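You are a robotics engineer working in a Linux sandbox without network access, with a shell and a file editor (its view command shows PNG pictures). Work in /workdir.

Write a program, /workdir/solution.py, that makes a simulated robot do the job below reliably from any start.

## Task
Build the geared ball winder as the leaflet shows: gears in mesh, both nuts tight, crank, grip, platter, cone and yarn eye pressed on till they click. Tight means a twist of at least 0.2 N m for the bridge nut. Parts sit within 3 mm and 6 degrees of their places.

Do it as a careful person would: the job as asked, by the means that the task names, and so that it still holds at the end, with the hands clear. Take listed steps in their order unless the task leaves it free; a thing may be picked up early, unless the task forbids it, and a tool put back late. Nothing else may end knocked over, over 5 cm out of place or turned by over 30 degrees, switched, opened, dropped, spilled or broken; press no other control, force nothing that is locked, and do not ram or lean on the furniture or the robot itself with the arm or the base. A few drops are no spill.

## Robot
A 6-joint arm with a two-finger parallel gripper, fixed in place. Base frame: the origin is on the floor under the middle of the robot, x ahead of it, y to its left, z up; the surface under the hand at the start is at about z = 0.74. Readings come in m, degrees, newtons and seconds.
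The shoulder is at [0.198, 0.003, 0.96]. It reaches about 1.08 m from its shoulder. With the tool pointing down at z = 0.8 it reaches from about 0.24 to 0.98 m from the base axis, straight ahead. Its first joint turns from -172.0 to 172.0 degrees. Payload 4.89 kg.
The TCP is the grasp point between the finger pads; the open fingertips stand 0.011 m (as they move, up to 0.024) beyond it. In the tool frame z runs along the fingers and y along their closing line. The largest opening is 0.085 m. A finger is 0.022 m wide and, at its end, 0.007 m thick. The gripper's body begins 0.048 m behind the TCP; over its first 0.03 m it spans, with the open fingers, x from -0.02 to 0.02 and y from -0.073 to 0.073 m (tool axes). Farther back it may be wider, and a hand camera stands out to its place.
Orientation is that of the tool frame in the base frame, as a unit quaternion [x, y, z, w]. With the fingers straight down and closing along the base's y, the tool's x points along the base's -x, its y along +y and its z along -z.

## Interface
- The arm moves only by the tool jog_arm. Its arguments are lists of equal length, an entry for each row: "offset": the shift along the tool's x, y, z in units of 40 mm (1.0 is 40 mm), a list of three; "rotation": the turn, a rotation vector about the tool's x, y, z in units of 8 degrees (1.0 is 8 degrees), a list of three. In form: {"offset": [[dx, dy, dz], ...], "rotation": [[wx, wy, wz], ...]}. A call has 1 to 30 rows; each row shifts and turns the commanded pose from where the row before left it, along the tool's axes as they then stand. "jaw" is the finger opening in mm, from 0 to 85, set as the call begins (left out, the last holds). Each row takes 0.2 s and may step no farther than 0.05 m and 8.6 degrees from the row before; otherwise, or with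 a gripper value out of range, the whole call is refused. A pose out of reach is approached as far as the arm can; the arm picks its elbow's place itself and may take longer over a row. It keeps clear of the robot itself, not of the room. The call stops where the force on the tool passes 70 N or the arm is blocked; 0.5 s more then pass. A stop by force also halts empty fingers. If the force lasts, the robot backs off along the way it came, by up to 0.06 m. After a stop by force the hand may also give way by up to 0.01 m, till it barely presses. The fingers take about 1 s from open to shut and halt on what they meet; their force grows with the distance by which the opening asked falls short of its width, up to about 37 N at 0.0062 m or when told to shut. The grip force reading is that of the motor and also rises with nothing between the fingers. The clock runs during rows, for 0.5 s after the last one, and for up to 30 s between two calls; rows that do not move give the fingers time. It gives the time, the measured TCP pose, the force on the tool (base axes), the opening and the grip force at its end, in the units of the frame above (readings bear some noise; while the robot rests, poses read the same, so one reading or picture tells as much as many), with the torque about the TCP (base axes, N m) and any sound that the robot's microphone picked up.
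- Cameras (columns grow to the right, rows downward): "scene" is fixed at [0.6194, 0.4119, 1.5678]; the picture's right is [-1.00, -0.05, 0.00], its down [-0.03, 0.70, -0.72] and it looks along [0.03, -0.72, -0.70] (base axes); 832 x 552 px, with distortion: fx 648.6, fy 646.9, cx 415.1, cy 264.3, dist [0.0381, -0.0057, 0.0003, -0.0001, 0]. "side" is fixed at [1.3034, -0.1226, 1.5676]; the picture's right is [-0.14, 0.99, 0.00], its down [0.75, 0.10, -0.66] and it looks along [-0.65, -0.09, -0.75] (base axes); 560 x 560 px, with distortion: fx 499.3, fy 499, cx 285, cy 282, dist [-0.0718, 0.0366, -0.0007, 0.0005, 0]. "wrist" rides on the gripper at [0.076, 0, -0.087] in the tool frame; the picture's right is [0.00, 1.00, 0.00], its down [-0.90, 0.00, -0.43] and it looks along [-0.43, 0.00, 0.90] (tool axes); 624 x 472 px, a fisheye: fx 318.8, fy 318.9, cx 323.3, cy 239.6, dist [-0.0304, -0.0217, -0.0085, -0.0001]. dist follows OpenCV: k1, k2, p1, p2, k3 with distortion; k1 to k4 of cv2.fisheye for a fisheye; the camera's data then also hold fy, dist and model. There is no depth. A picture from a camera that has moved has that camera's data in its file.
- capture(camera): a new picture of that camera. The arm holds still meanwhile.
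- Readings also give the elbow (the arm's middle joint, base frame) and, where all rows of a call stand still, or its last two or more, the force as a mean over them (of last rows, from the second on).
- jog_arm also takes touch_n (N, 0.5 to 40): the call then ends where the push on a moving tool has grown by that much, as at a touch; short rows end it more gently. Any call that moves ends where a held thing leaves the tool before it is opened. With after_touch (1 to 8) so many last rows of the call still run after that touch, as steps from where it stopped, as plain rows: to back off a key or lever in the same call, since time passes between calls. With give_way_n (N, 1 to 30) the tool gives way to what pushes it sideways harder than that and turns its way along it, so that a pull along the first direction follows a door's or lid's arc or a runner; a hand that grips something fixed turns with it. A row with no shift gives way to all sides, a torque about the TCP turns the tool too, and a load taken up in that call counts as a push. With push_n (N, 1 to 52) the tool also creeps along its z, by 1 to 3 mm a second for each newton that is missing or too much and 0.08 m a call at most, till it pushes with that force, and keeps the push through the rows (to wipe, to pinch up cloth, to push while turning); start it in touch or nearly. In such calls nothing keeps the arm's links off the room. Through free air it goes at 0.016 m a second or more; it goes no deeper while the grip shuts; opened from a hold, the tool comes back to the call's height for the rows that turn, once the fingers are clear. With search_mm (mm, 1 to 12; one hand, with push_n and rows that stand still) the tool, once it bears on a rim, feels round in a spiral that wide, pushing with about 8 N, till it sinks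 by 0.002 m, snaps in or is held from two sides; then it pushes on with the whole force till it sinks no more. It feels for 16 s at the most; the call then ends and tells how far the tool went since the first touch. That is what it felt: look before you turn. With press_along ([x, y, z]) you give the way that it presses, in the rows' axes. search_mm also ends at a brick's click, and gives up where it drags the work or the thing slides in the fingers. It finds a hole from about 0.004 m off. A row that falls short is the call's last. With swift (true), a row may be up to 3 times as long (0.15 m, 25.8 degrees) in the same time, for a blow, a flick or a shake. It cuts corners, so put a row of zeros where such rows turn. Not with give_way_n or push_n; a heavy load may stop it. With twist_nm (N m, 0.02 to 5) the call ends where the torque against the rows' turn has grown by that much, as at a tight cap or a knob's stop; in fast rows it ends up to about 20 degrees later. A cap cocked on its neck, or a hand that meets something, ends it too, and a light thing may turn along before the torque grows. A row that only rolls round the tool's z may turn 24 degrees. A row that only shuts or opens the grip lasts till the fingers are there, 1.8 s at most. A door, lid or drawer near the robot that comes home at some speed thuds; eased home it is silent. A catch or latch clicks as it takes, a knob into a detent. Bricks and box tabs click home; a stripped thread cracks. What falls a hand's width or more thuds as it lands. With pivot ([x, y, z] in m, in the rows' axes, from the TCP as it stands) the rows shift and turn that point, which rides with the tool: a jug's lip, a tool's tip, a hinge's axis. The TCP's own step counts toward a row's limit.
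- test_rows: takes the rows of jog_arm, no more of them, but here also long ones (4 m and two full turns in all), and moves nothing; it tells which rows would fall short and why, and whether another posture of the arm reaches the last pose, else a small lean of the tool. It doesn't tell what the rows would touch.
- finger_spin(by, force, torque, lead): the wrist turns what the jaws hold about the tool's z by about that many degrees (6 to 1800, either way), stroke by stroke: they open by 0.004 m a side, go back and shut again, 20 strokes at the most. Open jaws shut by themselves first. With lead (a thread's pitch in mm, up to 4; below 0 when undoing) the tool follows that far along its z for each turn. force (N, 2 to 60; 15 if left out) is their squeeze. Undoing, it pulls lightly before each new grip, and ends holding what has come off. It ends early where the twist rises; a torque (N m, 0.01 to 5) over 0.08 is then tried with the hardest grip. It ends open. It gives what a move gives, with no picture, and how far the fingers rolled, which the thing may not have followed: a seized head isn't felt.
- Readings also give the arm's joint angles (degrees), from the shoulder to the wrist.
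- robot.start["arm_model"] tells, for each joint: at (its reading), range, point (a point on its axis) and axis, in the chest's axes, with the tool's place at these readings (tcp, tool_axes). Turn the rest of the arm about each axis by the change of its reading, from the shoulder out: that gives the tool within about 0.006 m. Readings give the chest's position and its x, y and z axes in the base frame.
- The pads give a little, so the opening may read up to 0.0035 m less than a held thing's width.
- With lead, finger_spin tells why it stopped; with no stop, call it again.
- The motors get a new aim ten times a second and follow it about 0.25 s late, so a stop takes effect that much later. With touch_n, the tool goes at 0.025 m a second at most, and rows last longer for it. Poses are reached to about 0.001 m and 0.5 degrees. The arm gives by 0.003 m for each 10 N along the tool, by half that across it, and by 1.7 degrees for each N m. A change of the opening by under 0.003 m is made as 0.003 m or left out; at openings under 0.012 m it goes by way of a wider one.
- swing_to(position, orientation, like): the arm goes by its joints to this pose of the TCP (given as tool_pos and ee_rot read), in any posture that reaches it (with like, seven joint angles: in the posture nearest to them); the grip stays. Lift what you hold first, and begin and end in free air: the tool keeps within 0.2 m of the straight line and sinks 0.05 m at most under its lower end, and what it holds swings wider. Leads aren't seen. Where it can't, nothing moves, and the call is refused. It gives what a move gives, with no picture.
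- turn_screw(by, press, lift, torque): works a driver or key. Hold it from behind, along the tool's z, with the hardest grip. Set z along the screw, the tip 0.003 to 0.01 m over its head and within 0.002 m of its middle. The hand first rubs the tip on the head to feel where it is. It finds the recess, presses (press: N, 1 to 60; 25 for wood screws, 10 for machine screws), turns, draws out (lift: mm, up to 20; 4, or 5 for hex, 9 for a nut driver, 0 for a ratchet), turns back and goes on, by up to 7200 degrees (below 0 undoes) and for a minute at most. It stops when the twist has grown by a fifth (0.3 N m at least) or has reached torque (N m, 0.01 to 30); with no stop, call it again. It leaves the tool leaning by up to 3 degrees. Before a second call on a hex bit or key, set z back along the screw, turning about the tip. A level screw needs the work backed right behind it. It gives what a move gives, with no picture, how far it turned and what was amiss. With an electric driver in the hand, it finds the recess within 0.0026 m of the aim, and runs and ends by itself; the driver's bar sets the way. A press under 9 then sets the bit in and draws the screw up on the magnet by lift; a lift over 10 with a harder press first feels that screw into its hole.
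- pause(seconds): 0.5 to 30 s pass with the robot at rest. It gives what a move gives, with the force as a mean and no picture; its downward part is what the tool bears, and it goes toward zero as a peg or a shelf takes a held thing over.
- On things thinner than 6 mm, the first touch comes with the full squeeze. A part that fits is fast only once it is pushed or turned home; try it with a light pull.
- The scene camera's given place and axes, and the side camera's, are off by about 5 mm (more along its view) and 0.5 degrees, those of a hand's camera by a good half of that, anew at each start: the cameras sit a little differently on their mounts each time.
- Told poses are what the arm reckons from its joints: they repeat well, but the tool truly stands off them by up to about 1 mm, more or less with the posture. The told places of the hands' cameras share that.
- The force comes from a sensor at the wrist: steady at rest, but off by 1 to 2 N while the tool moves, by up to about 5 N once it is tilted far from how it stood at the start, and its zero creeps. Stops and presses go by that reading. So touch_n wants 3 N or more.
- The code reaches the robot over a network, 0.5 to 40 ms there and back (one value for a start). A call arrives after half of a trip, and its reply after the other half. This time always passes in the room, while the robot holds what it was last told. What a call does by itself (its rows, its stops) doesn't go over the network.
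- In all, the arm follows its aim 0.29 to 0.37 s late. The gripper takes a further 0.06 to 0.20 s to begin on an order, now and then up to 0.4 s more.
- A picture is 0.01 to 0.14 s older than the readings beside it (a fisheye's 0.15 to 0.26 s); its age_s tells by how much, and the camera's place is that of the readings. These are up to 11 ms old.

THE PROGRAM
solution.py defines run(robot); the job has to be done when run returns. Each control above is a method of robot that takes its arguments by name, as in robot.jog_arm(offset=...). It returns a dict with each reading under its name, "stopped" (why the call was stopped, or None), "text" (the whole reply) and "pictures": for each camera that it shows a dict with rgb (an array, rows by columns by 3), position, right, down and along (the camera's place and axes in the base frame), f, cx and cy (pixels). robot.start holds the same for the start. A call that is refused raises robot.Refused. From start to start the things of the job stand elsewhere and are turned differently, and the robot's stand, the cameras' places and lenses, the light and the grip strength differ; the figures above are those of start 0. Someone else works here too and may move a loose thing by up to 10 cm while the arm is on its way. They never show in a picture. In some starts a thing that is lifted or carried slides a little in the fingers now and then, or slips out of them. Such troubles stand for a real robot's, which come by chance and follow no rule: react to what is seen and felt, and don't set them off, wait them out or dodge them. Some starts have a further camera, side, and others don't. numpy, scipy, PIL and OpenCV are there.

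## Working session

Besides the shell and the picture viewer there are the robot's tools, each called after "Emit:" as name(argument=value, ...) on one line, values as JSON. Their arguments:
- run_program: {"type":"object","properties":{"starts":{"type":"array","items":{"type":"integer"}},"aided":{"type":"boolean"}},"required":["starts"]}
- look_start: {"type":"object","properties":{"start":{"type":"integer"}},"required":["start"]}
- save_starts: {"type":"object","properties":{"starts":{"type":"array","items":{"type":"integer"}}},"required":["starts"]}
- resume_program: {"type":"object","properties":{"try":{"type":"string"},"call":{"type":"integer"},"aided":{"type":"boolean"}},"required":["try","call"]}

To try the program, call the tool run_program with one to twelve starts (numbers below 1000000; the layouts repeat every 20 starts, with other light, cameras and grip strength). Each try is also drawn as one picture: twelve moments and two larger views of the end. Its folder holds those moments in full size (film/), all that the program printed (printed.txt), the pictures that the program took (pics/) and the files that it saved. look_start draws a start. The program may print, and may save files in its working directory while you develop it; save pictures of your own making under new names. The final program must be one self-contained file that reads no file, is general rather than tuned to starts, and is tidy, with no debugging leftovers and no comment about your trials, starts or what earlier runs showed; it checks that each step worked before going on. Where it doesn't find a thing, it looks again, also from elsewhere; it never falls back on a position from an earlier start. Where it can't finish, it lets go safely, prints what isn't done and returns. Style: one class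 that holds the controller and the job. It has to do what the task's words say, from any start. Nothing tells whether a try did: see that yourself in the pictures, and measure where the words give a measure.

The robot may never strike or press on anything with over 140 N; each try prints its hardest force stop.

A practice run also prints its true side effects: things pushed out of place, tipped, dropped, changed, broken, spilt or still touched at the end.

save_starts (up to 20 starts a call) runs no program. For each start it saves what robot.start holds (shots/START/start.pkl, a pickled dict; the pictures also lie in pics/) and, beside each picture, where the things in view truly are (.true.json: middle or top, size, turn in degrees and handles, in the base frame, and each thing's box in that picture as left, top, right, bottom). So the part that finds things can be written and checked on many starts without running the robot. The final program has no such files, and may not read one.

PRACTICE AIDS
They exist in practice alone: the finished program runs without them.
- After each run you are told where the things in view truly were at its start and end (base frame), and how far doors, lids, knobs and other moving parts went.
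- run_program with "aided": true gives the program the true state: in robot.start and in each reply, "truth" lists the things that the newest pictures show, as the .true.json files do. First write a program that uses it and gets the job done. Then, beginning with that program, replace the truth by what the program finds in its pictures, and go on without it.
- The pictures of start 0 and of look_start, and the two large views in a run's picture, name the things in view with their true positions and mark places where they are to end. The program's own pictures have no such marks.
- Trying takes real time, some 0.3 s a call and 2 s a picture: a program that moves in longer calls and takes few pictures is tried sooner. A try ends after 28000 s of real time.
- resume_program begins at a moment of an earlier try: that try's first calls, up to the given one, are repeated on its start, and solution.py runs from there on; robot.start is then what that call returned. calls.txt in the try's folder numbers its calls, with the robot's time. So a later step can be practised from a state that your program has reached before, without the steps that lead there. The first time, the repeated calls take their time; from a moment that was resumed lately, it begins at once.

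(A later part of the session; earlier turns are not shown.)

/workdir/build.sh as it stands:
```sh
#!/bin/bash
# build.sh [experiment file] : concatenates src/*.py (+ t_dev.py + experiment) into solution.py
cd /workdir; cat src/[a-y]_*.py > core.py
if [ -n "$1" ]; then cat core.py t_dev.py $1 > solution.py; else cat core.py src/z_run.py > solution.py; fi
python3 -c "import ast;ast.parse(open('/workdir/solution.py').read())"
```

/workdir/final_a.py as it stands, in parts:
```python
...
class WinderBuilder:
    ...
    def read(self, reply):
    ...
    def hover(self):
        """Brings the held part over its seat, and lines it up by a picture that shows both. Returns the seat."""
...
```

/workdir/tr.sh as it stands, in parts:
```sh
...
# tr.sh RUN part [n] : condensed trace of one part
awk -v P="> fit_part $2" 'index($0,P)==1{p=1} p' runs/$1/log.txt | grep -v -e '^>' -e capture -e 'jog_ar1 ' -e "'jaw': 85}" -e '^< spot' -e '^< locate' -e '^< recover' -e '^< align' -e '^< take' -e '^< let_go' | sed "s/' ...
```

Emit:
run_program(starts=[443,463,440,441,442,445,446,450,451,453,455,458])

```text
start 443: the program ran to its end; ended at 1358 s after 822 calls; force stops 0; side effects: none; picture: runs/043_start443/film.png
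truly, at the start (base frame, m): large gear middle [0.618, -0.021, 0.766], turned 58.0 degrees; middle gear middle [0.64, -0.138, 0.754], turned -135.0 degrees; small gear middle [0.728, -0.2, 0.766], turned 38.0 degrees; gear bridge middle [0.817, -0.074, 0.76], turned -135.0 degrees; bridge spacer middle [0.519, -0.196, 0.755], turned -73.0 degrees; bridge spacer middle [0.498, -0.121, 0.755], turned -71.0 degrees; guide pillar middle [0.301, -0.647, 0.792], turned -135.0 degrees; bridge nut middle [0.411, -0.278, 0.756], turned -153.0 degrees; bridge nut middle [0.465, -0.18, 0.756], turned -49.0 degrees; winder crank middle [0.211, -0.486, 0.761], turned 105.0 degrees; crank grip middle [0.172, -0.552, 0.76], turned -87.0 degrees; cone platter middle [0.343, -0.464, 0.758], turned -57.0 degrees; winding cone middle [0.426, -0.751, 0.761], turned -103.0 degrees; yarn eye middle [0.295, -0.398, 0.756], turned 141.0 degrees; ball winder base middle [0.538, -0.318, 0.777], turned -135.0 degrees; ball winder kit board middle [0.506, -0.286, 0.753], turned -135.0 degrees
truly, at the end (base frame, m): large gear middle [0.58, -0.276, 0.789], turned 33.0 degrees; middle gear middle [0.53, -0.325, 0.777], turned -101.0 degrees; small gear middle [0.501, -0.355, 0.789], turned 15.0 degrees; gear bridge middle [0.531, -0.325, 0.787], turned -135.0 degrees; bridge spacer middle [0.571, -0.365, 0.776], turned -89.0 degrees; bridge spacer middle [0.492, -0.285, 0.776], turned -86.0 degrees; guide pillar middle [0.427, -0.353, 0.795], turned -122.0 degrees; bridge nut middle [0.491, -0.285, 0.799], turned 162.0 degrees; bridge nut middle [0.571, -0.364, 0.799], turned -108.0 degrees; winder crank middle [0.597, -0.259, 0.81], turned -135.0 degrees; crank grip middle [0.617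, -0.239, 0.827], turned 25.0 degrees; cone platter middle [0.501, -0.355, 0.808], turned -25.0 degrees; winding cone middle [0.499, -0.357, 0.846], turned -135.0 degrees; yarn eye middle [0.427, -0.353, 0.845], turned 45.0 degrees; ball winder base middle [0.538, -0.318, 0.777], turned -135.0 degrees; ball winder kit board middle [0.506, -0.286, 0.753], turned -135.0 degrees
built

start 463: the program ran to its end; ended at 1364 s after 827 calls; force stops 0; side effects: none; picture: runs/043_start463/film.png
truly, at the start (base frame, m): large gear middle [0.618, -0.021, 0.766], turned 58.0 degrees; middle gear middle [0.64, -0.138, 0.754], turned -135.0 degrees; small gear middle [0.728, -0.2, 0.766], turned 38.0 degrees; gear bridge middle [0.817, -0.074, 0.76], turned -135.0 degrees; bridge spacer middle [0.519, -0.196, 0.755], turned -73.0 degrees; bridge spacer middle [0.498, -0.121, 0.755], turned -71.0 degrees; guide pillar middle [0.301, -0.647, 0.792], turned -135.0 degrees; bridge nut middle [0.411, -0.278, 0.756], turned -153.0 degrees; bridge nut middle [0.465, -0.18, 0.756], turned -49.0 degrees; winder crank middle [0.211, -0.486, 0.761], turned 105.0 degrees; crank grip middle [0.172, -0.552, 0.76], turned -87.0 degrees; cone platter middle [0.343, -0.464, 0.758], turned -57.0 degrees; winding cone middle [0.426, -0.751, 0.761], turned -103.0 degrees; yarn eye middle [0.295, -0.398, 0.756], turned 141.0 degrees; ball winder base middle [0.538, -0.318, 0.777], turned -135.0 degrees; ball winder kit board middle [0.506, -0.286, 0.753], turned -135.0 degrees
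truly, at the end (base frame, m): large gear middle [0.58, -0.276, 0.789], turned 34.0 degrees; middle gear middle [0.531, -0.325, 0.777], turned -101.0 degrees; small gear middle [0.5, -0.356, 0.789], turned 15.0 degrees; gear bridge middle [0.53, -0.325, 0.787], turned -135.0 degrees; bridge spacer middle [0.571, -0.364, 0.776], turned -96.0 degrees; bridge spacer middle [0.49, -0.286, 0.776], turned -95.0 degrees; guide pillar middle [0.427, -0.354, 0.795], turned -121.0 degrees; bridge nut middle [0.57, -0.365, 0.799], turned 161.0 degrees; bridge nut middle [0.491, -0.286, 0.799], turned -77.0 degrees; winder crank middle [0.596, -0.259, 0.81], turned -135.0 degrees; crank grip middle [0.616, -0.239, 0.827], turned 36.0 degrees; cone platter middle [0.5, -0.356, 0.808], turned -26.0 degrees; winding cone middle [0.498, -0.358, 0.846], turned -135.0 degrees; yarn eye middle [0.427, -0.354, 0.845], turned 46.0 degrees; ball winder base middle [0.537, -0.318, 0.777], turned -135.0 degrees; ball winder kit board middle [0.506, -0.286, 0.753], turned -135.0 degrees
built

start 440: the program ran to its end; ended at 1352 s after 637 calls; force stops 0; side effects: none; picture: runs/043_start440/film.png
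truly, at the start (base frame, m): large gear middle [0.892, -0.159, 0.766], turned -42.0 degrees; middle gear middle [0.781, -0.138, 0.754], turned -135.0 degrees; small gear middle [0.841, -0.012, 0.766], turned -158.0 degrees; gear bridge middle [0.958, -0.074, 0.76], turned -135.0 degrees; bridge spacer middle [0.718, -0.12, 0.755], turned 67.0 degrees; bridge spacer middle [0.622, -0.213, 0.755], turned 172.0 degrees; guide pillar middle [0.442, -0.647, 0.792], turned -135.0 degrees; bridge nut middle [0.535, -0.23, 0.756], turned 94.0 degrees; bridge nut middle [0.809, -0.212, 0.756], turned 43.0 degrees; winder crank middle [0.397, -0.616, 0.761], turned 25.0 degrees; crank grip middle [0.45, -0.523, 0.76], turned 41.0 degrees; cone platter middle [0.537, -0.596, 0.758], turned 121.0 degrees; winding cone middle [0.242, -0.705, 0.759], turned 40.0 degrees; yarn eye middle [0.409, -0.403, 0.756], turned -113.0 degrees; ball winder kit board middle [0.647, -0.286, 0.753], turned -135.0 degrees; ball winder base middle [0.679, -0.318, 0.777], turned -135.0 degrees
truly, at the end (base frame, m): large gear middle [0.722, -0.276, 0.789], turned -51.0 degrees; middle gear middle [0.672, -0.325, 0.777], turned -101.0 degrees; small gear middle [0.642, -0.356, 0.789], turned -168.0 degrees; gear bridge middle [0.673, -0.326, 0.787], turned -135.0 degrees; bridge spacer middle [0.633, -0.286, 0.776], turned 50.0 degrees; bridge spacer middle [0.713, -0.364, 0.776], turned 158.0 degrees; guide pillar middle [0.568, -0.353, 0.795], turned -116.0 degrees; bridge nut middle [0.633, -0.285, 0.799], turned 72.0 degrees; bridge nut middle [0.712, -0.365, 0.799], turned 15.0 degrees; winder crank middle [0.739, -0.26, 0.81], turned -136.0 degrees; crank grip middle [0.759, -0.24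, 0.827], turned 127.0 degrees; cone platter middle [0.642, -0.356, 0.808], turned 137.0 degrees; winding cone middle [0.64, -0.357, 0.846], turned -135.0 degrees; yarn eye middle [0.568, -0.353, 0.845], turned 45.0 degrees; ball winder kit board middle [0.647, -0.286, 0.753], turned -135.0 degrees; ball winder base middle [0.679, -0.318, 0.777], turned -135.0 degrees
built

start 441: the program ran to its end; ended at 1323 s after 647 calls; force stops 0; side effects: none; picture: runs/043_start441/film.png
truly, at the start (base frame, m): large gear middle [0.826, -0.131, 0.766], turned -35.0 degrees; middle gear middle [0.628, -0.008, 0.754], turned 129.0 degrees; small gear middle [0.729, 0.011, 0.766], turned 175.0 degrees; gear bridge middle [0.887, -0.003, 0.76], turned -135.0 degrees; bridge spacer middle [0.514, -0.194, 0.755], turned -100.0 degrees; bridge spacer middle [0.583, -0.041, 0.755], turned 71.0 degrees; guide pillar middle [0.371, -0.576, 0.792], turned -135.0 degrees; bridge nut middle [0.52, -0.128, 0.756], turned 169.0 degrees; bridge nut middle [0.685, -0.111, 0.756], turned -56.0 degrees; winder crank middle [0.375, -0.316, 0.761], turned -67.0 degrees; crank grip middle [0.383, -0.467, 0.76], turned -91.0 degrees; cone platter middle [0.499, -0.442, 0.758], turned -135.0 degrees; winding cone middle [0.292, -0.486, 0.769], turned -30.0 degrees; yarn eye middle [0.305, -0.346, 0.756], turned -146.0 degrees; ball winder kit board middle [0.576, -0.215, 0.753], turned -135.0 degrees; ball winder base middle [0.608, -0.247, 0.777], turned -135.0 degrees
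truly, at the end (base frame, m): large gear middle [0.651, -0.205, 0.789], turned -40.0 degrees; middle gear middle [0.602, -0.255, 0.777], turned 146.0 degrees; small gear middle [0.572, -0.285, 0.789], turned 165.0 degrees; gear bridge middle [0.602, -0.254, 0.787], turned -135.0 degrees; bridge spacer middle [0.642, -0.294, 0.776], turned -114.0 degrees; bridge spacer middle [0.562, -0.215, 0.776], turned 88.0 degrees; guide pillar middle [0.497, -0.283, 0.795], turned -103.0 degrees; bridge nut middle [0.641, -0.294, 0.799], turned 135.0 degrees; bridge nut middle [0.562, -0.215, 0.799], turned -115.0 degrees; winder crank middle [0.668, -0.189, 0.81], turned -135.0 degrees; crank grip middle [0.688, -0.168, 0.827], turned 174.0 degrees; cone platter middle [0.572, -0.285, 0.808], turned -123.0 degrees; winding cone middle [0.57, -0.287, 0.846], turned -135.0 degrees; yarn eye middle [0.497, -0.283, 0.845], turned 45.0 degrees; ball winder kit board middle [0.577, -0.216, 0.753], turned -135.0 degrees; ball winder base middle [0.608, -0.247, 0.777], turned -135.0 degrees
built

start 442: the program ran to its end; ended at 1386 s after 727 calls; force stops 0; side effects: none; picture: runs/043_start442/film.png
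truly, at the start (base frame, m): large gear middle [0.82, -0.321, 0.766], turned 146.0 degrees; middle gear middle [0.67, -0.26, 0.754], turned -158.0 degrees; small gear middle [0.775, -0.126, 0.766], turned 21.0 degrees; gear bridge middle [0.888, -0.215, 0.76], turned -135.0 degrees; bridge spacer middle [0.639, -0.583, 0.755], turned -66.0 degrees; bridge spacer middle [0.59, -0.261, 0.755], turned -132.0 degrees; guide pillar middle [0.372, -0.788, 0.792], turned -135.0 degrees; bridge nut middle [0.523, -0.356, 0.756], turned 1.0 degrees; bridge nut middle [0.439, -0.445, 0.756], turned -135.0 degrees; winder crank middle [0.353, -0.531, 0.761], turned -68.0 degrees; crank grip middle [0.479, -0.634, 0.76], turned 0.0 degrees; cone platter middle [0.248, -0.61, 0.758], turned 137.0 degrees; winding cone middle [0.388, -0.617, 0.77], turned 69.0 degrees; yarn eye middle [0.476, -0.752, 0.756], turned 137.0 degrees; ball winder kit board middle [0.576, -0.428, 0.753], turned -135.0 degrees; ball winder base middle [0.608, -0.459, 0.777], turned -135.0 degrees
truly, at the end (base frame, m): large gear middle [0.65, -0.417, 0.789], turned 129.0 degrees; middle gear middle [0.601, -0.467, 0.777], turned -123.0 degrees; small gear middle [0.571, -0.497, 0.789], turned -15.0 degrees; gear bridge middle [0.602, -0.467, 0.787], turned -135.0 degrees; bridge spacer middle [0.642, -0.506, 0.776], turned -66.0 degrees; bridge spacer middle [0.562, -0.427, 0.776], turned -141.0 degrees; guide pillar middle [0.498, -0.494, 0.795], turned -122.0 degrees; bridge nut middle [0.562, -0.427, 0.799], turned -46.0 degrees; bridge nut middle [0.641, -0.506, 0.799], turned -168.0 degrees; winder crank middle [0.667, -0.401, 0.81], turned -134.0 degrees; crank grip middle [0.687,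 -0.38, 0.827], turned 43.0 degrees; cone platter middle [0.571, -0.497, 0.808], turned 151.0 degrees; winding cone middle [0.569, -0.499, 0.846], turned -135.0 degrees; yarn eye middle [0.498, -0.494, 0.845], turned 46.0 degrees; ball winder kit board middle [0.577, -0.428, 0.753], turned -135.0 degrees; ball winder base middle [0.608, -0.46, 0.777], turned -135.0 degrees
built

start 445: the program ran to its end; ended at 1317 s after 606 calls; force stops 0; side effects: none; picture: runs/043_start445/film.png
truly, at the start (base frame, m): large gear middle [0.81, -0.13, 0.766], turned -135.0 degrees; middle gear middle [0.693, -0.046, 0.754], turned 145.0 degrees; small gear middle [0.644, 0.042, 0.766], turned 37.0 degrees; gear bridge middle [0.887, -0.003, 0.76], turned -135.0 degrees; bridge spacer middle [0.722, -0.114, 0.755], turned 152.0 degrees; bridge spacer middle [0.638, -0.075, 0.755], turned 53.0 degrees; guide pillar middle [0.371, -0.576, 0.792], turned -135.0 degrees; bridge nut middle [0.622, -0.029, 0.756], turned 165.0 degrees; bridge nut middle [0.489, -0.204, 0.756], turned 159.0 degrees; winder crank middle [0.323, -0.501, 0.761], turned -79.0 degrees; crank grip middle [0.535, -0.524, 0.754], turned 4.0 degrees; cone platter middle [0.347, -0.305, 0.758], turned -50.0 degrees; winding cone middle [0.47, -0.46, 0.769], turned -46.0 degrees; yarn eye middle [0.249, -0.445, 0.756], turned -71.0 degrees; ball winder kit board middle [0.576, -0.215, 0.753], turned -135.0 degrees; ball winder base middle [0.608, -0.247, 0.777], turned -135.0 degrees
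truly, at the end (base frame, m): large gear middle [0.651, -0.205, 0.789], turned -147.0 degrees; middle gear middle [0.602, -0.255, 0.777], turned 169.0 degrees; small gear middle [0.572, -0.284, 0.789], turned 14.0 degrees; gear bridge middle [0.602, -0.254, 0.787], turned -135.0 degrees; bridge spacer middle [0.562, -0.215, 0.776], turned 142.0 degrees; bridge spacer middle [0.642, -0.294, 0.776], turned 24.0 degrees; guide pillar middle [0.497, -0.282, 0.795], turned -105.0 degrees; bridge nut middle [0.641, -0.294, 0.799], turned 133.0 degrees; bridge nut middle [0.562, -0.215, 0.799], turned 136.0 degrees; winder crank middle [0.668, -0.188, 0.81], turned -135.0 degrees; crank grip middle [0.688, -0.168, 0.827], turned -93.0 degrees; cone platter middle [0.572, -0.284, 0.808], turned -37.0 degrees; winding cone middle [0.57, -0.286, 0.846], turned -135.0 degrees; yarn eye middle [0.497, -0.282, 0.845], turned 45.0 degrees; ball winder kit board middle [0.576, -0.216, 0.753], turned -135.0 degrees; ball winder base middle [0.608, -0.247, 0.777], turned -135.0 degrees
built

start 446: the program ran to its end; ended at 1252 s after 588 calls; force stops 0; side effects: none; picture: runs/043_start446/film.png
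truly, at the start (base frame, m): large gear middle [0.725, -0.19, 0.766], turned 43.0 degrees; middle gear middle [0.608, -0.104, 0.754], turned -133.0 degrees; small gear middle [0.63, -0.027, 0.766], turned 59.0 degrees; gear bridge middle [0.817, -0.074, 0.76], turned -135.0 degrees; bridge spacer middle [0.502, -0.208, 0.755], turned 142.0 degrees; bridge spacer middle [0.647, -0.36, 0.755], turned 151.0 degrees; guide pillar middle [0.301, -0.647, 0.792], turned -135.0 degrees; bridge nut middle [0.433, -0.253, 0.756], turned 78.0 degrees; bridge nut middle [0.364, -0.266, 0.756], turned -125.0 degrees; winder crank middle [0.262, -0.498, 0.761], turned 113.0 degrees; crank grip middle [0.269, -0.609, 0.76], turned -153.0 degrees; cone platter middle [0.428, -0.512, 0.758], turned -135.0 degrees; winding cone middle [0.329, -0.563, 0.77], turned -152.0 degrees; yarn eye middle [0.175, -0.544, 0.756], turned -36.0 degrees; ball winder kit board middle [0.506, -0.286, 0.753], turned -135.0 degrees; ball winder base middle [0.538, -0.318, 0.777], turned -135.0 degrees
truly, at the end (base frame, m): large gear middle [0.58, -0.276, 0.789], turned 20.0 degrees; middle gear middle [0.531, -0.325, 0.777], turned -100.0 degrees; small gear middle [0.501, -0.355, 0.789], turned 14.0 degrees; gear bridge middle [0.531, -0.324, 0.787], turned -135.0 degrees; bridge spacer middle [0.571, -0.365, 0.776], turned 139.0 degrees; bridge spacer middle [0.492, -0.286, 0.776], turned 152.0 degrees; guide pillar middle [0.427, -0.353, 0.795], turned -106.0 degrees; bridge nut middle [0.491, -0.285, 0.799], turned 42.0 degrees; bridge nut middle [0.571, -0.364, 0.799], turned -164.0 degrees; winder crank middle [0.597, -0.26, 0.81], turned -135.0 degrees; crank grip middle [0.617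, -0.24, 0.827], turned 60.0 degrees; cone platter middle [0.501, -0.355, 0.808], turned -119.0 degrees; winding cone middle [0.499, -0.357, 0.846], turned -134.0 degrees; yarn eye middle [0.427, -0.353, 0.845], turned 46.0 degrees; ball winder kit board middle [0.506, -0.286, 0.753], turned -135.0 degrees; ball winder base middle [0.538, -0.318, 0.777], turned -135.0 degrees
built

start 450: the program ran to its end; ended at 1349 s after 625 calls; force stops 0; side effects: none; picture: runs/043_start450/film.png
truly, at the start (base frame, m): large gear middle [0.774, -0.237, 0.766], turned -135.0 degrees; middle gear middle [0.675, -0.173, 0.754], turned -135.0 degrees; small gear middle [0.702, -0.037, 0.766], turned -57.0 degrees; gear bridge middle [0.852, -0.11, 0.76], turned -135.0 degrees; bridge spacer middle [0.43, -0.297, 0.755], turned 73.0 degrees; bridge spacer middle [0.484, -0.274, 0.755], turned -80.0 degrees; guide pillar middle [0.336, -0.682, 0.792], turned -135.0 degrees; bridge nut middle [0.448, -0.24, 0.756], turned -17.0 degrees; bridge nut middle [0.542, -0.234, 0.756], turned 89.0 degrees; winder crank middle [0.243, -0.663, 0.759], turned -179.0 degrees; crank grip middle [0.332, -0.549, 0.76], turned -73.0 degrees; cone platter middle [0.429, -0.644, 0.758], turned 86.0 degrees; winding cone middle [0.388, -0.809, 0.759], turned 114.0 degrees; yarn eye middle [0.24, -0.549, 0.756], turned 148.0 degrees; ball winder base middle [0.573, -0.354, 0.777], turned -135.0 degrees; ball winder kit board middle [0.541, -0.322, 0.753], turned -135.0 degrees
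truly, at the end (base frame, m): large gear middle [0.615, -0.311, 0.789], turned -136.0 degrees; middle gear middle [0.566, -0.361, 0.777], turned -101.0 degrees; small gear middle [0.536, -0.391, 0.789], turned -105.0 degrees; gear bridge middle [0.566, -0.36, 0.787], turned -135.0 degrees; bridge spacer middle [0.606, -0.4, 0.776], turned 77.0 degrees; bridge spacer middle [0.526, -0.321, 0.776], turned -81.0 degrees; guide pillar middle [0.461, -0.388, 0.795], turned -108.0 degrees; bridge nut middle [0.606, -0.4, 0.799], turned -47.0 degrees; bridge nut middle [0.526, -0.321, 0.799], turned 43.0 degrees; winder crank middle [0.633, -0.295, 0.81], turned -137.0 degrees; crank grip middle [0.653, -0.276, 0.827], turned 165.0 degrees; cone platter middle [0.536, -0.391, 0.808], turned 118.0 degrees; winding cone middle [0.534, -0.393, 0.846], turned -135.0 degrees; yarn eye middle [0.461, -0.388, 0.845], turned 45.0 degrees; ball winder base middle [0.573, -0.354, 0.777], turned -135.0 degrees; ball winder kit board middle [0.541, -0.322, 0.753], turned -135.0 degrees
built

start 451: the program ran to its end; ended at 1281 s after 603 calls; force stops 0; side effects: none; picture: runs/043_start451/film.png
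truly, at the start (base frame, m): large gear middle [0.739, -0.272, 0.766], turned -135.0 degrees; middle gear middle [0.64, -0.208, 0.754], turned -135.0 degrees; small gear middle [0.69, -0.154, 0.766], turned -108.0 degrees; gear bridge middle [0.817, -0.145, 0.76], turned -135.0 degrees; bridge spacer middle [0.436, -0.294, 0.755], turned 58.0 degrees; bridge spacer middle [0.569, -0.181, 0.755], turned -64.0 degrees; guide pillar middle [0.301, -0.718, 0.792], turned -135.0 degrees; bridge nut middle [0.393, -0.344, 0.756], turned -1.0 degrees; bridge nut middle [0.352, -0.39, 0.756], turned -7.0 degrees; winder crank middle [0.161, -0.62, 0.761], turned 24.0 degrees; crank grip middle [0.256, -0.635, 0.76], turned -161.0 degrees; cone platter middle [0.203, -0.507, 0.758], turned 46.0 degrees; winding cone middle [0.367, -0.556, 0.769], turned -19.0 degrees; yarn eye middle [0.321, -0.77, 0.756], turned 120.0 degrees; ball winder kit board middle [0.506, -0.357, 0.753], turned -135.0 degrees; ball winder base middle [0.538, -0.389, 0.777], turned -135.0 degrees
truly, at the end (base frame, m): large gear middle [0.58, -0.347, 0.789], turned -147.0 degrees; middle gear middle [0.531, -0.396, 0.777], turned -102.0 degrees; small gear middle [0.501, -0.426, 0.789], turned -134.0 degrees; gear bridge middle [0.531, -0.396, 0.787], turned -135.0 degrees; bridge spacer middle [0.492, -0.356, 0.776], turned 58.0 degrees; bridge spacer middle [0.571, -0.435, 0.776], turned -93.0 degrees; guide pillar middle [0.427, -0.424, 0.795], turned -118.0 degrees; bridge nut middle [0.491, -0.356, 0.799], turned -45.0 degrees; bridge nut middle [0.571, -0.435, 0.799], turned -45.0 degrees; winder crank middle [0.597, -0.33, 0.81], turned -135.0 degrees; crank grip middle [0.617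, -0.31, 0.827], turned 52.0 degrees; cone platter middle [0.501, -0.426, 0.808], turned 75.0 degrees; winding cone middle [0.499, -0.428, 0.846], turned -135.0 degrees; yarn eye middle [0.427, -0.424, 0.845], turned 45.0 degrees; ball winder kit board middle [0.506, -0.357, 0.753], turned -135.0 degrees; ball winder base middle [0.538, -0.389, 0.777], turned -135.0 degrees
built

start 453: the program ran to its end; ended at 1331 s after 627 calls; force stops 0; side effects: none; picture: runs/043_start453/film.png
truly, at the start (base frame, m): large gear middle [0.774, -0.307, 0.766], turned -135.0 degrees; middle gear middle [0.627, -0.206, 0.754], turned -100.0 degrees; small gear middle [0.733, -0.087, 0.766], turned -77.0 degrees; gear bridge middle [0.852, -0.18, 0.76], turned -135.0 degrees; bridge spacer middle [0.497, -0.306, 0.755], turned -143.0 degrees; bridge spacer middle [0.529, -0.27, 0.755], turned -127.0 degrees; guide pillar middle [0.336, -0.753, 0.792], turned -135.0 degrees; bridge nut middle [0.474, -0.346, 0.756], turned 138.0 degrees; bridge nut middle [0.403, -0.41, 0.756], turned -135.0 degrees; winder crank middle [0.377, -0.548, 0.761], turned 38.0 degrees; crank grip middle [0.236, -0.618, 0.76], turned -121.0 degrees; cone platter middle [0.422, -0.697, 0.758], turned 29.0 degrees; winding cone middle [0.3, -0.526, 0.769], turned -18.0 degrees; yarn eye middle [0.444, -0.605, 0.756], turned -41.0 degrees
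truly, at the end (base frame, m): large gear middle [0.615, -0.38, 0.789], turned -147.0 degrees; middle gear middle [0.567, -0.43, 0.777], turned -54.0 degrees; small gear middle [0.538, -0.461, 0.789], turned -105.0 degrees; gear bridge middle [0.568, -0.43, 0.787], turned -135.0 degrees; bridge spacer middle [0.527, -0.391, 0.776], turned -144.0 degrees; bridge spacer middle [0.607, -0.469, 0.776], turned -174.0 degrees; guide pillar middle [0.463, -0.46, 0.795], turned -119.0 degrees; bridge nut middle [0.607, -0.469, 0.799], turned 109.0 degrees; bridge nut middle [0.527, -0.391, 0.799], turned -136.0 degrees; winder crank middle [0.632, -0.363, 0.81], turned -134.0 degrees; crank grip middle [0.652, -0.343, 0.827], turned -177.0 degrees; cone platter middle [0.538, -0.461, 0.808], turned 46.0 degrees; winding cone middle [0.536, -0.463, 0.846], turned -134.0 degrees; yarn eye middle [0.463, -0.46, 0.845], turned 47.0 degrees
built

start 455: the program ran to its end; ended at 1326 s after 618 calls; force stops 0; side effects: none; picture: runs/043_start455/film.png
truly, at the start (base frame, m): large gear middle [0.845, -0.095, 0.766], turned -135.0 degrees; middle gear middle [0.699, 0.011, 0.754], turned -133.0 degrees; small gear middle [0.919, -0.055, 0.766], turned -47.0 degrees; gear bridge middle [0.923, 0.032, 0.76], turned -135.0 degrees; bridge spacer middle [0.73, -0.272, 0.755], turned -99.0 degrees; bridge spacer middle [0.717, -0.075, 0.755], turned 6.0 degrees; guide pillar middle [0.407, -0.541, 0.792], turned -135.0 degrees; bridge nut middle [0.554, -0.13, 0.756], turned -56.0 degrees; bridge nut middle [0.602, -0.057, 0.756], turned 104.0 degrees; winder crank middle [0.292, -0.348, 0.761], turned 69.0 degrees; crank grip middle [0.383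, -0.448, 0.76], turned -167.0 degrees; cone platter middle [0.487, -0.506, 0.758], turned -151.0 degrees; winding cone middle [0.44, -0.354, 0.77], turned 130.0 degrees; yarn eye middle [0.327, -0.273, 0.756], turned -13.0 degrees
truly, at the end (base frame, m): large gear middle [0.686, -0.17, 0.789], turned -147.0 degrees; middle gear middle [0.636, -0.219, 0.777], turned -103.0 degrees; small gear middle [0.607, -0.249, 0.789], turned -68.0 degrees; gear bridge middle [0.637, -0.219, 0.787], turned -135.0 degrees; bridge spacer middle [0.598, -0.18, 0.776], turned -99.0 degrees; bridge spacer middle [0.677, -0.259, 0.776], turned -7.0 degrees; guide pillar middle [0.533, -0.247, 0.795], turned -119.0 degrees; bridge nut middle [0.676, -0.259, 0.799], turned -77.0 degrees; bridge nut middle [0.597, -0.18, 0.799], turned 74.0 degrees; winder crank middle [0.703, -0.153, 0.81], turned -135.0 degrees; crank grip middle [0.723, -0.133, 0.827], turned 114.0 degrees; cone platter middle [0.607, -0.249, 0.808], turned -115.0 degrees; winding cone middle [0.605, -0.251, 0.846], turned -135.0 degrees; yarn eye middle [0.533, -0.247, 0.845], turned 45.0 degrees
built

start 458: the program ran to its end; ended at 1310 s after 642 calls; force stops 0; side effects: none; picture: runs/043_start458/film.png
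truly, at the start (base frame, m): large gear middle [0.739, -0.272, 0.766], turned -135.0 degrees; middle gear middle [0.63, -0.201, 0.754], turned -147.0 degrees; small gear middle [0.757, -0.051, 0.766], turned -118.0 degrees; gear bridge middle [0.817, -0.145, 0.76], turned -135.0 degrees; bridge spacer middle [0.542, -0.174, 0.755], turned -28.0 degrees; bridge spacer middle [0.535, -0.219, 0.755], turned 78.0 degrees; guide pillar middle [0.301, -0.718, 0.792], turned -135.0 degrees; bridge nut middle [0.687, -0.392, 0.756], turned 36.0 degrees; bridge nut middle [0.424, -0.263, 0.756], turned -68.0 degrees; winder crank middle [0.279, -0.493, 0.761], turned 49.0 degrees; crank grip middle [0.183, -0.564, 0.76], turned -105.0 degrees; cone platter middle [0.37, -0.607, 0.758], turned -16.0 degrees; winding cone middle [0.236, -0.584, 0.769], turned -80.0 degrees; yarn eye middle [0.238, -0.733, 0.748], turned 39.0 degrees; ball winder base middle [0.538, -0.389, 0.777], turned -135.0 degrees; ball winder kit board middle [0.506, -0.357, 0.753], turned -135.0 degrees
truly, at the end (base frame, m): large gear middle [0.58, -0.347, 0.789], turned -148.0 degrees; middle gear middle [0.53, -0.396, 0.777], turned -101.0 degrees; small gear middle [0.5, -0.426, 0.789], turned -165.0 degrees; gear bridge middle [0.531, -0.395, 0.787], turned -136.0 degrees; bridge spacer middle [0.492, -0.356, 0.776], turned -43.0 degrees; bridge spacer middle [0.571, -0.435, 0.776], turned 66.0 degrees; guide pillar middle [0.426, -0.423, 0.795], turned -118.0 degrees; bridge nut middle [0.57, -0.435, 0.799], turned -17.0 degrees; bridge nut middle [0.491, -0.356, 0.799], turned -164.0 degrees; winder crank middle [0.597, -0.33, 0.81], turned -136.0 degrees; crank grip middle [0.617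, -0.31, 0.827], turned -169.0 degrees; cone platter middle [0.5, -0.426, 0.808], turned 0.0 degrees; winding cone middle [0.498, -0.428, 0.846], turned -135.0 degrees; yarn eye middle [0.426, -0.423, 0.845], turned 46.0 degrees; ball winder base middle [0.537, -0.389, 0.777], turned -135.0 degrees; ball winder kit board middle [0.506, -0.357, 0.753], turned -135.0 degrees
built
```

```bash
cd /workdir && for r in $(cd runs; ls -d 043_*); do echo "== $r $(grep -c 'left the tool' runs/$r/log.txt) drops"; grep -E "^< .*RAISED|search_mm|^< (press_from|put_aside|shove)|doubt True|click [0-9]*s False|left the tool|stopped.*(FORCE|block)" runs/$r/log.txt | sed "s/'press_along': [^]]*]//" | cut -c1-135 | head -5; done
```

```text
== 043_start440 0 drops
  #207 t343 jog_ar7 {'push_n': 9, , 'search_mm': 3} p[  9.8 -28.8  37.2] F[-0.4  0.4  4.8] g54.0 stopped in row 7: it sank and bears ag
== 043_start441 2 drops
  #185 t282 jog_ar23  p[-15.5 -77.1  69.4] F[0.  0.5 0. ] g0.0 stopped in row 19: the held thing left the tool; the commanded pose is n
< hover RAISED RuntimeError('the arm was stopped on its way (stopped in row 19: the held thing left the tool; the commanded pose is now
  #235 t363 jog_ar7 {'push_n': 9, , 'search_mm': 3} p[ 9.9 29.3 36.3] F[-1.   1.2  4.3] g54.0 stopped in row 7: it sank and bears again
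== 043_start442 4 drops
  #96 t138 jog_ar25  p[-244.9   53.4   69.2] F[ 0.  -0.7 -0.5] g0.0 stopped in row 5: the held thing left the tool; the commanded pose 
< hover RAISED RuntimeError('the arm was stopped on its way (stopped in row 5: the held thing left the tool; the commanded pose is now 
  #305 t434 jog_ar30  p[-292.5   49.5   70.1] F[ 0.6 -0.5  0.2] g10.1 stopped in row 12: the held thing left the tool; the commanded po
< hover RAISED RuntimeError('the arm was stopped on its way (stopped in row 12: the held thing left the tool; the commanded pose is now
== 043_start443 1 drops
  #366 t911 jog_ar30  p[318.3 -19.3  58.7] F[3.1 0.8 0.2] g0.0 stopped in row 5: the held thing left the tool; the commanded pose is no
== 043_start445 0 drops
  #208 t335 jog_ar7 {'push_n': 9, , 'search_mm': 3} p[ 9.3 28.7 36.3] F[-1.3  1.   4.1] g53.8 stopped in row 7: it sank and bears again
== 043_start446 0 drops
== 043_start450 0 drops
== 043_start451 0 drops
  #101 t152 jog_ar7 {'push_n': 9, , 'search_mm': 3} p[-59.2  -0.3  40.3] F[-1.3 -0.   5.2] g25.7 stopped in row 7: it sank and bears ag
  #233 t367 jog_ar7 {'push_n': 9, , 'search_mm': 3} p[ 9.8 56.2 57.8] F[-0.9  0.4  7.1] g25.7 stopped in row 7: it sank and bears again
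== 043_start453 2 drops
< close_on RAISED RuntimeError('the spacer is not where it was') ['0.00']
  #224 t359 jog_ar7 {'push_n': 9, , 'search_mm': 3} p[ 8.1 31.5 35.9] F[ 0.  -0.2  5.5] g54.4  {'the tool went since the first touch': 
  #277 t597 jog_ar19  p[ 53.6 -88.8  68.4] F[-0.3 -0.1 -0.2] g0.0 stopped in row 12: the held thing left the tool; the commanded pose i
< hover RAISED RuntimeError('the arm was stopped on its way (stopped in row 12: the held thing left the tool; the commanded pose is now
== 043_start455 0 drops
  #145 t238 jog_ar7 {'push_n': 9, , 'search_mm': 3} p[10.8 -0.5 26. ] F[-1.5  0.2  5.5] g52.1 stopped in row 7: it sank and bears again
  #220 t359 jog_ar7 {'push_n': 9, , 'search_mm': 3} p[ 9.2 28.4 36.2] F[-1.6  1.2  2.9] g54.1 stopped in row 7: it sank and bears again
== 043_start458 0 drops
  #207 t325 jog_ar7 {'push_n': 9, , 'search_mm': 3} p[ 9.9 28.1 36.4] F[-0.6  0.   4.7] g54.1 stopped in row 7: it sank and bears again
< close_on RAISED RuntimeError('the platter is not where it was') ['0.15']
== 043_start463 0 drops
  #166 t265 jog_ar7 {'push_n': 9, , 'search_mm': 3} p[ 8.9 56.5 29.6] F[-1.3  2.3  6.1] g16.7 stopped in row 7: it sank and bears again
  #189 t305 jog_ar7 {'push_n': 9, , 'search_mm': 3} p[ 10.4 -56.9  29. ] F[-0.9  1.4  4.8] g16.7 stopped in row 7: it sank and bears ag
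  #730 t1225 jog_ar7 {'push_n': 9, , 'search_mm': 3} p[103.7 -53.3  54.1] F[0.3 1.3 5.6] g11.7 stopped in row 7: it sank and bears agai
```

```bash
cd /workdir && ./build.sh && cp solution.py final_b.py && cp -r src src_bak10 && awk 'length>120' solution.py | wc -l && python3 -m pyflakes solution.py 2>&1 | head; python3 -c "import ast;ast.parse(open('solution.py').read())" && wc -l solution.py && grep -nE "open\(|pickle|log\(|truth|\.save|imwrite" solution.py; diff final_a.py final_b.py; tail -5 solution.py
```

```text
0
python3.13: No module named pyflakes
1875 solution.py
535:    logs = np.log(cv2.GaussianBlur(view.rgb, (0, 0), 0.8) + 6)
723:        self.mat_colour = np.log([60, 75, 55])
1064a1065,1068
>     def over_stand(self, point, span):
>         """Whether the point lies within this span of the hole in the pillar's stand, as seen from above."""
>         return np.all(np.abs(carried(inverse(self.board), point) - PILLAR_STAND)[:2] < span)
> 
1067c1071
<         if np.all(np.abs(carried(inverse(self.board), point) - PILLAR_STAND)[:2] < 8):
---
>         if self.over_stand(point, 8):
1105c1109,1110
<         things += [(self.base_body, self.base), (self.room["board"], self.board), (self.room["table"], self.board)]
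---
>         fixed = ("board", "table") if self.over_stand(pose[:3, 3], 8) else ("board", "table", "stand")
>         things += [(self.base_body, self.base)] + [(self.room[name], self.board) for name in fixed]
1170a1176,1179
>             stand = carried(self.board, PILLAR_STAND)
>             in_stand = [shift(*stand)] + [frame(stand, Z + 0.13 * level(angle), X) for angle in range(0, 360, 30)]
>             if self.over_stand(centre, span):
>                 found.append(self.best_fit(best_views(views, stand + 40 * Z, 40), part, in_stand))
1275,1276c1284,1286
<     def room_for_hand(self, part, pose, grasp):
<         """The widest opening, with some to spare, at which the hand fits about the part at this pose, or 0."""
---
>     def room_for_hand(self, part, pose, grasp, margin=3.0):
>         """The widest opening, with some to spare, at which the hand fits about the part at this pose and can be drawn
>         back from it; or 0."""
1280,1281c1290,1291
<             hands = (hand_solid(opening), shift(z=3) @ tool), (hand_solid(grasp.width), shift(z=2) @ tool)
<             if self.clearance(hands, part, 4.0) > 3:
---
>             hands = [(hand_solid(opening), shift(z=3) @ tool @ shift(z=-back)) for back in (0, 14, 28, 42)]
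>             if self.clearance(hands + [(hand_solid(grasp.width), shift(z=2) @ tool)], part, 4.0) > margin:
1298c1308,1309
<         """Of the turns of the part's seat that come to the same, the handiest with room for the hand, or None."""
---
>         """Of the turns of the part's seat that come to the same, the handiest with room for the hand, or None. Once
>         the part is held, scant room will do where there is no other."""
1302c1313,1314
<         return next((pose for pose in turns if self.room_for_hand(part, pose, grasp)), None)
---
>         options = itertools.product((3.0, 1.0) if self.held else (3.0,), turns)
>         return next((pose for margin, pose in options if self.room_for_hand(part, pose, grasp, margin)), None)
1621c1633,1636
<             places = places[piece_distances(body, carried(inverse(pose), places)).min(axis=1) > part.body.radius + 28]
---
>             points = carried(inverse(pose), places)
>             room = np.maximum(piece_distances(body, points).min(axis=1),
>                               np.linalg.norm(points - body.middle, axis=1) - body.radius)
>             places = places[room > part.body.radius + 28]
        self.withdraw()


def run(robot):
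    WinderBuilder(robot).build()
```

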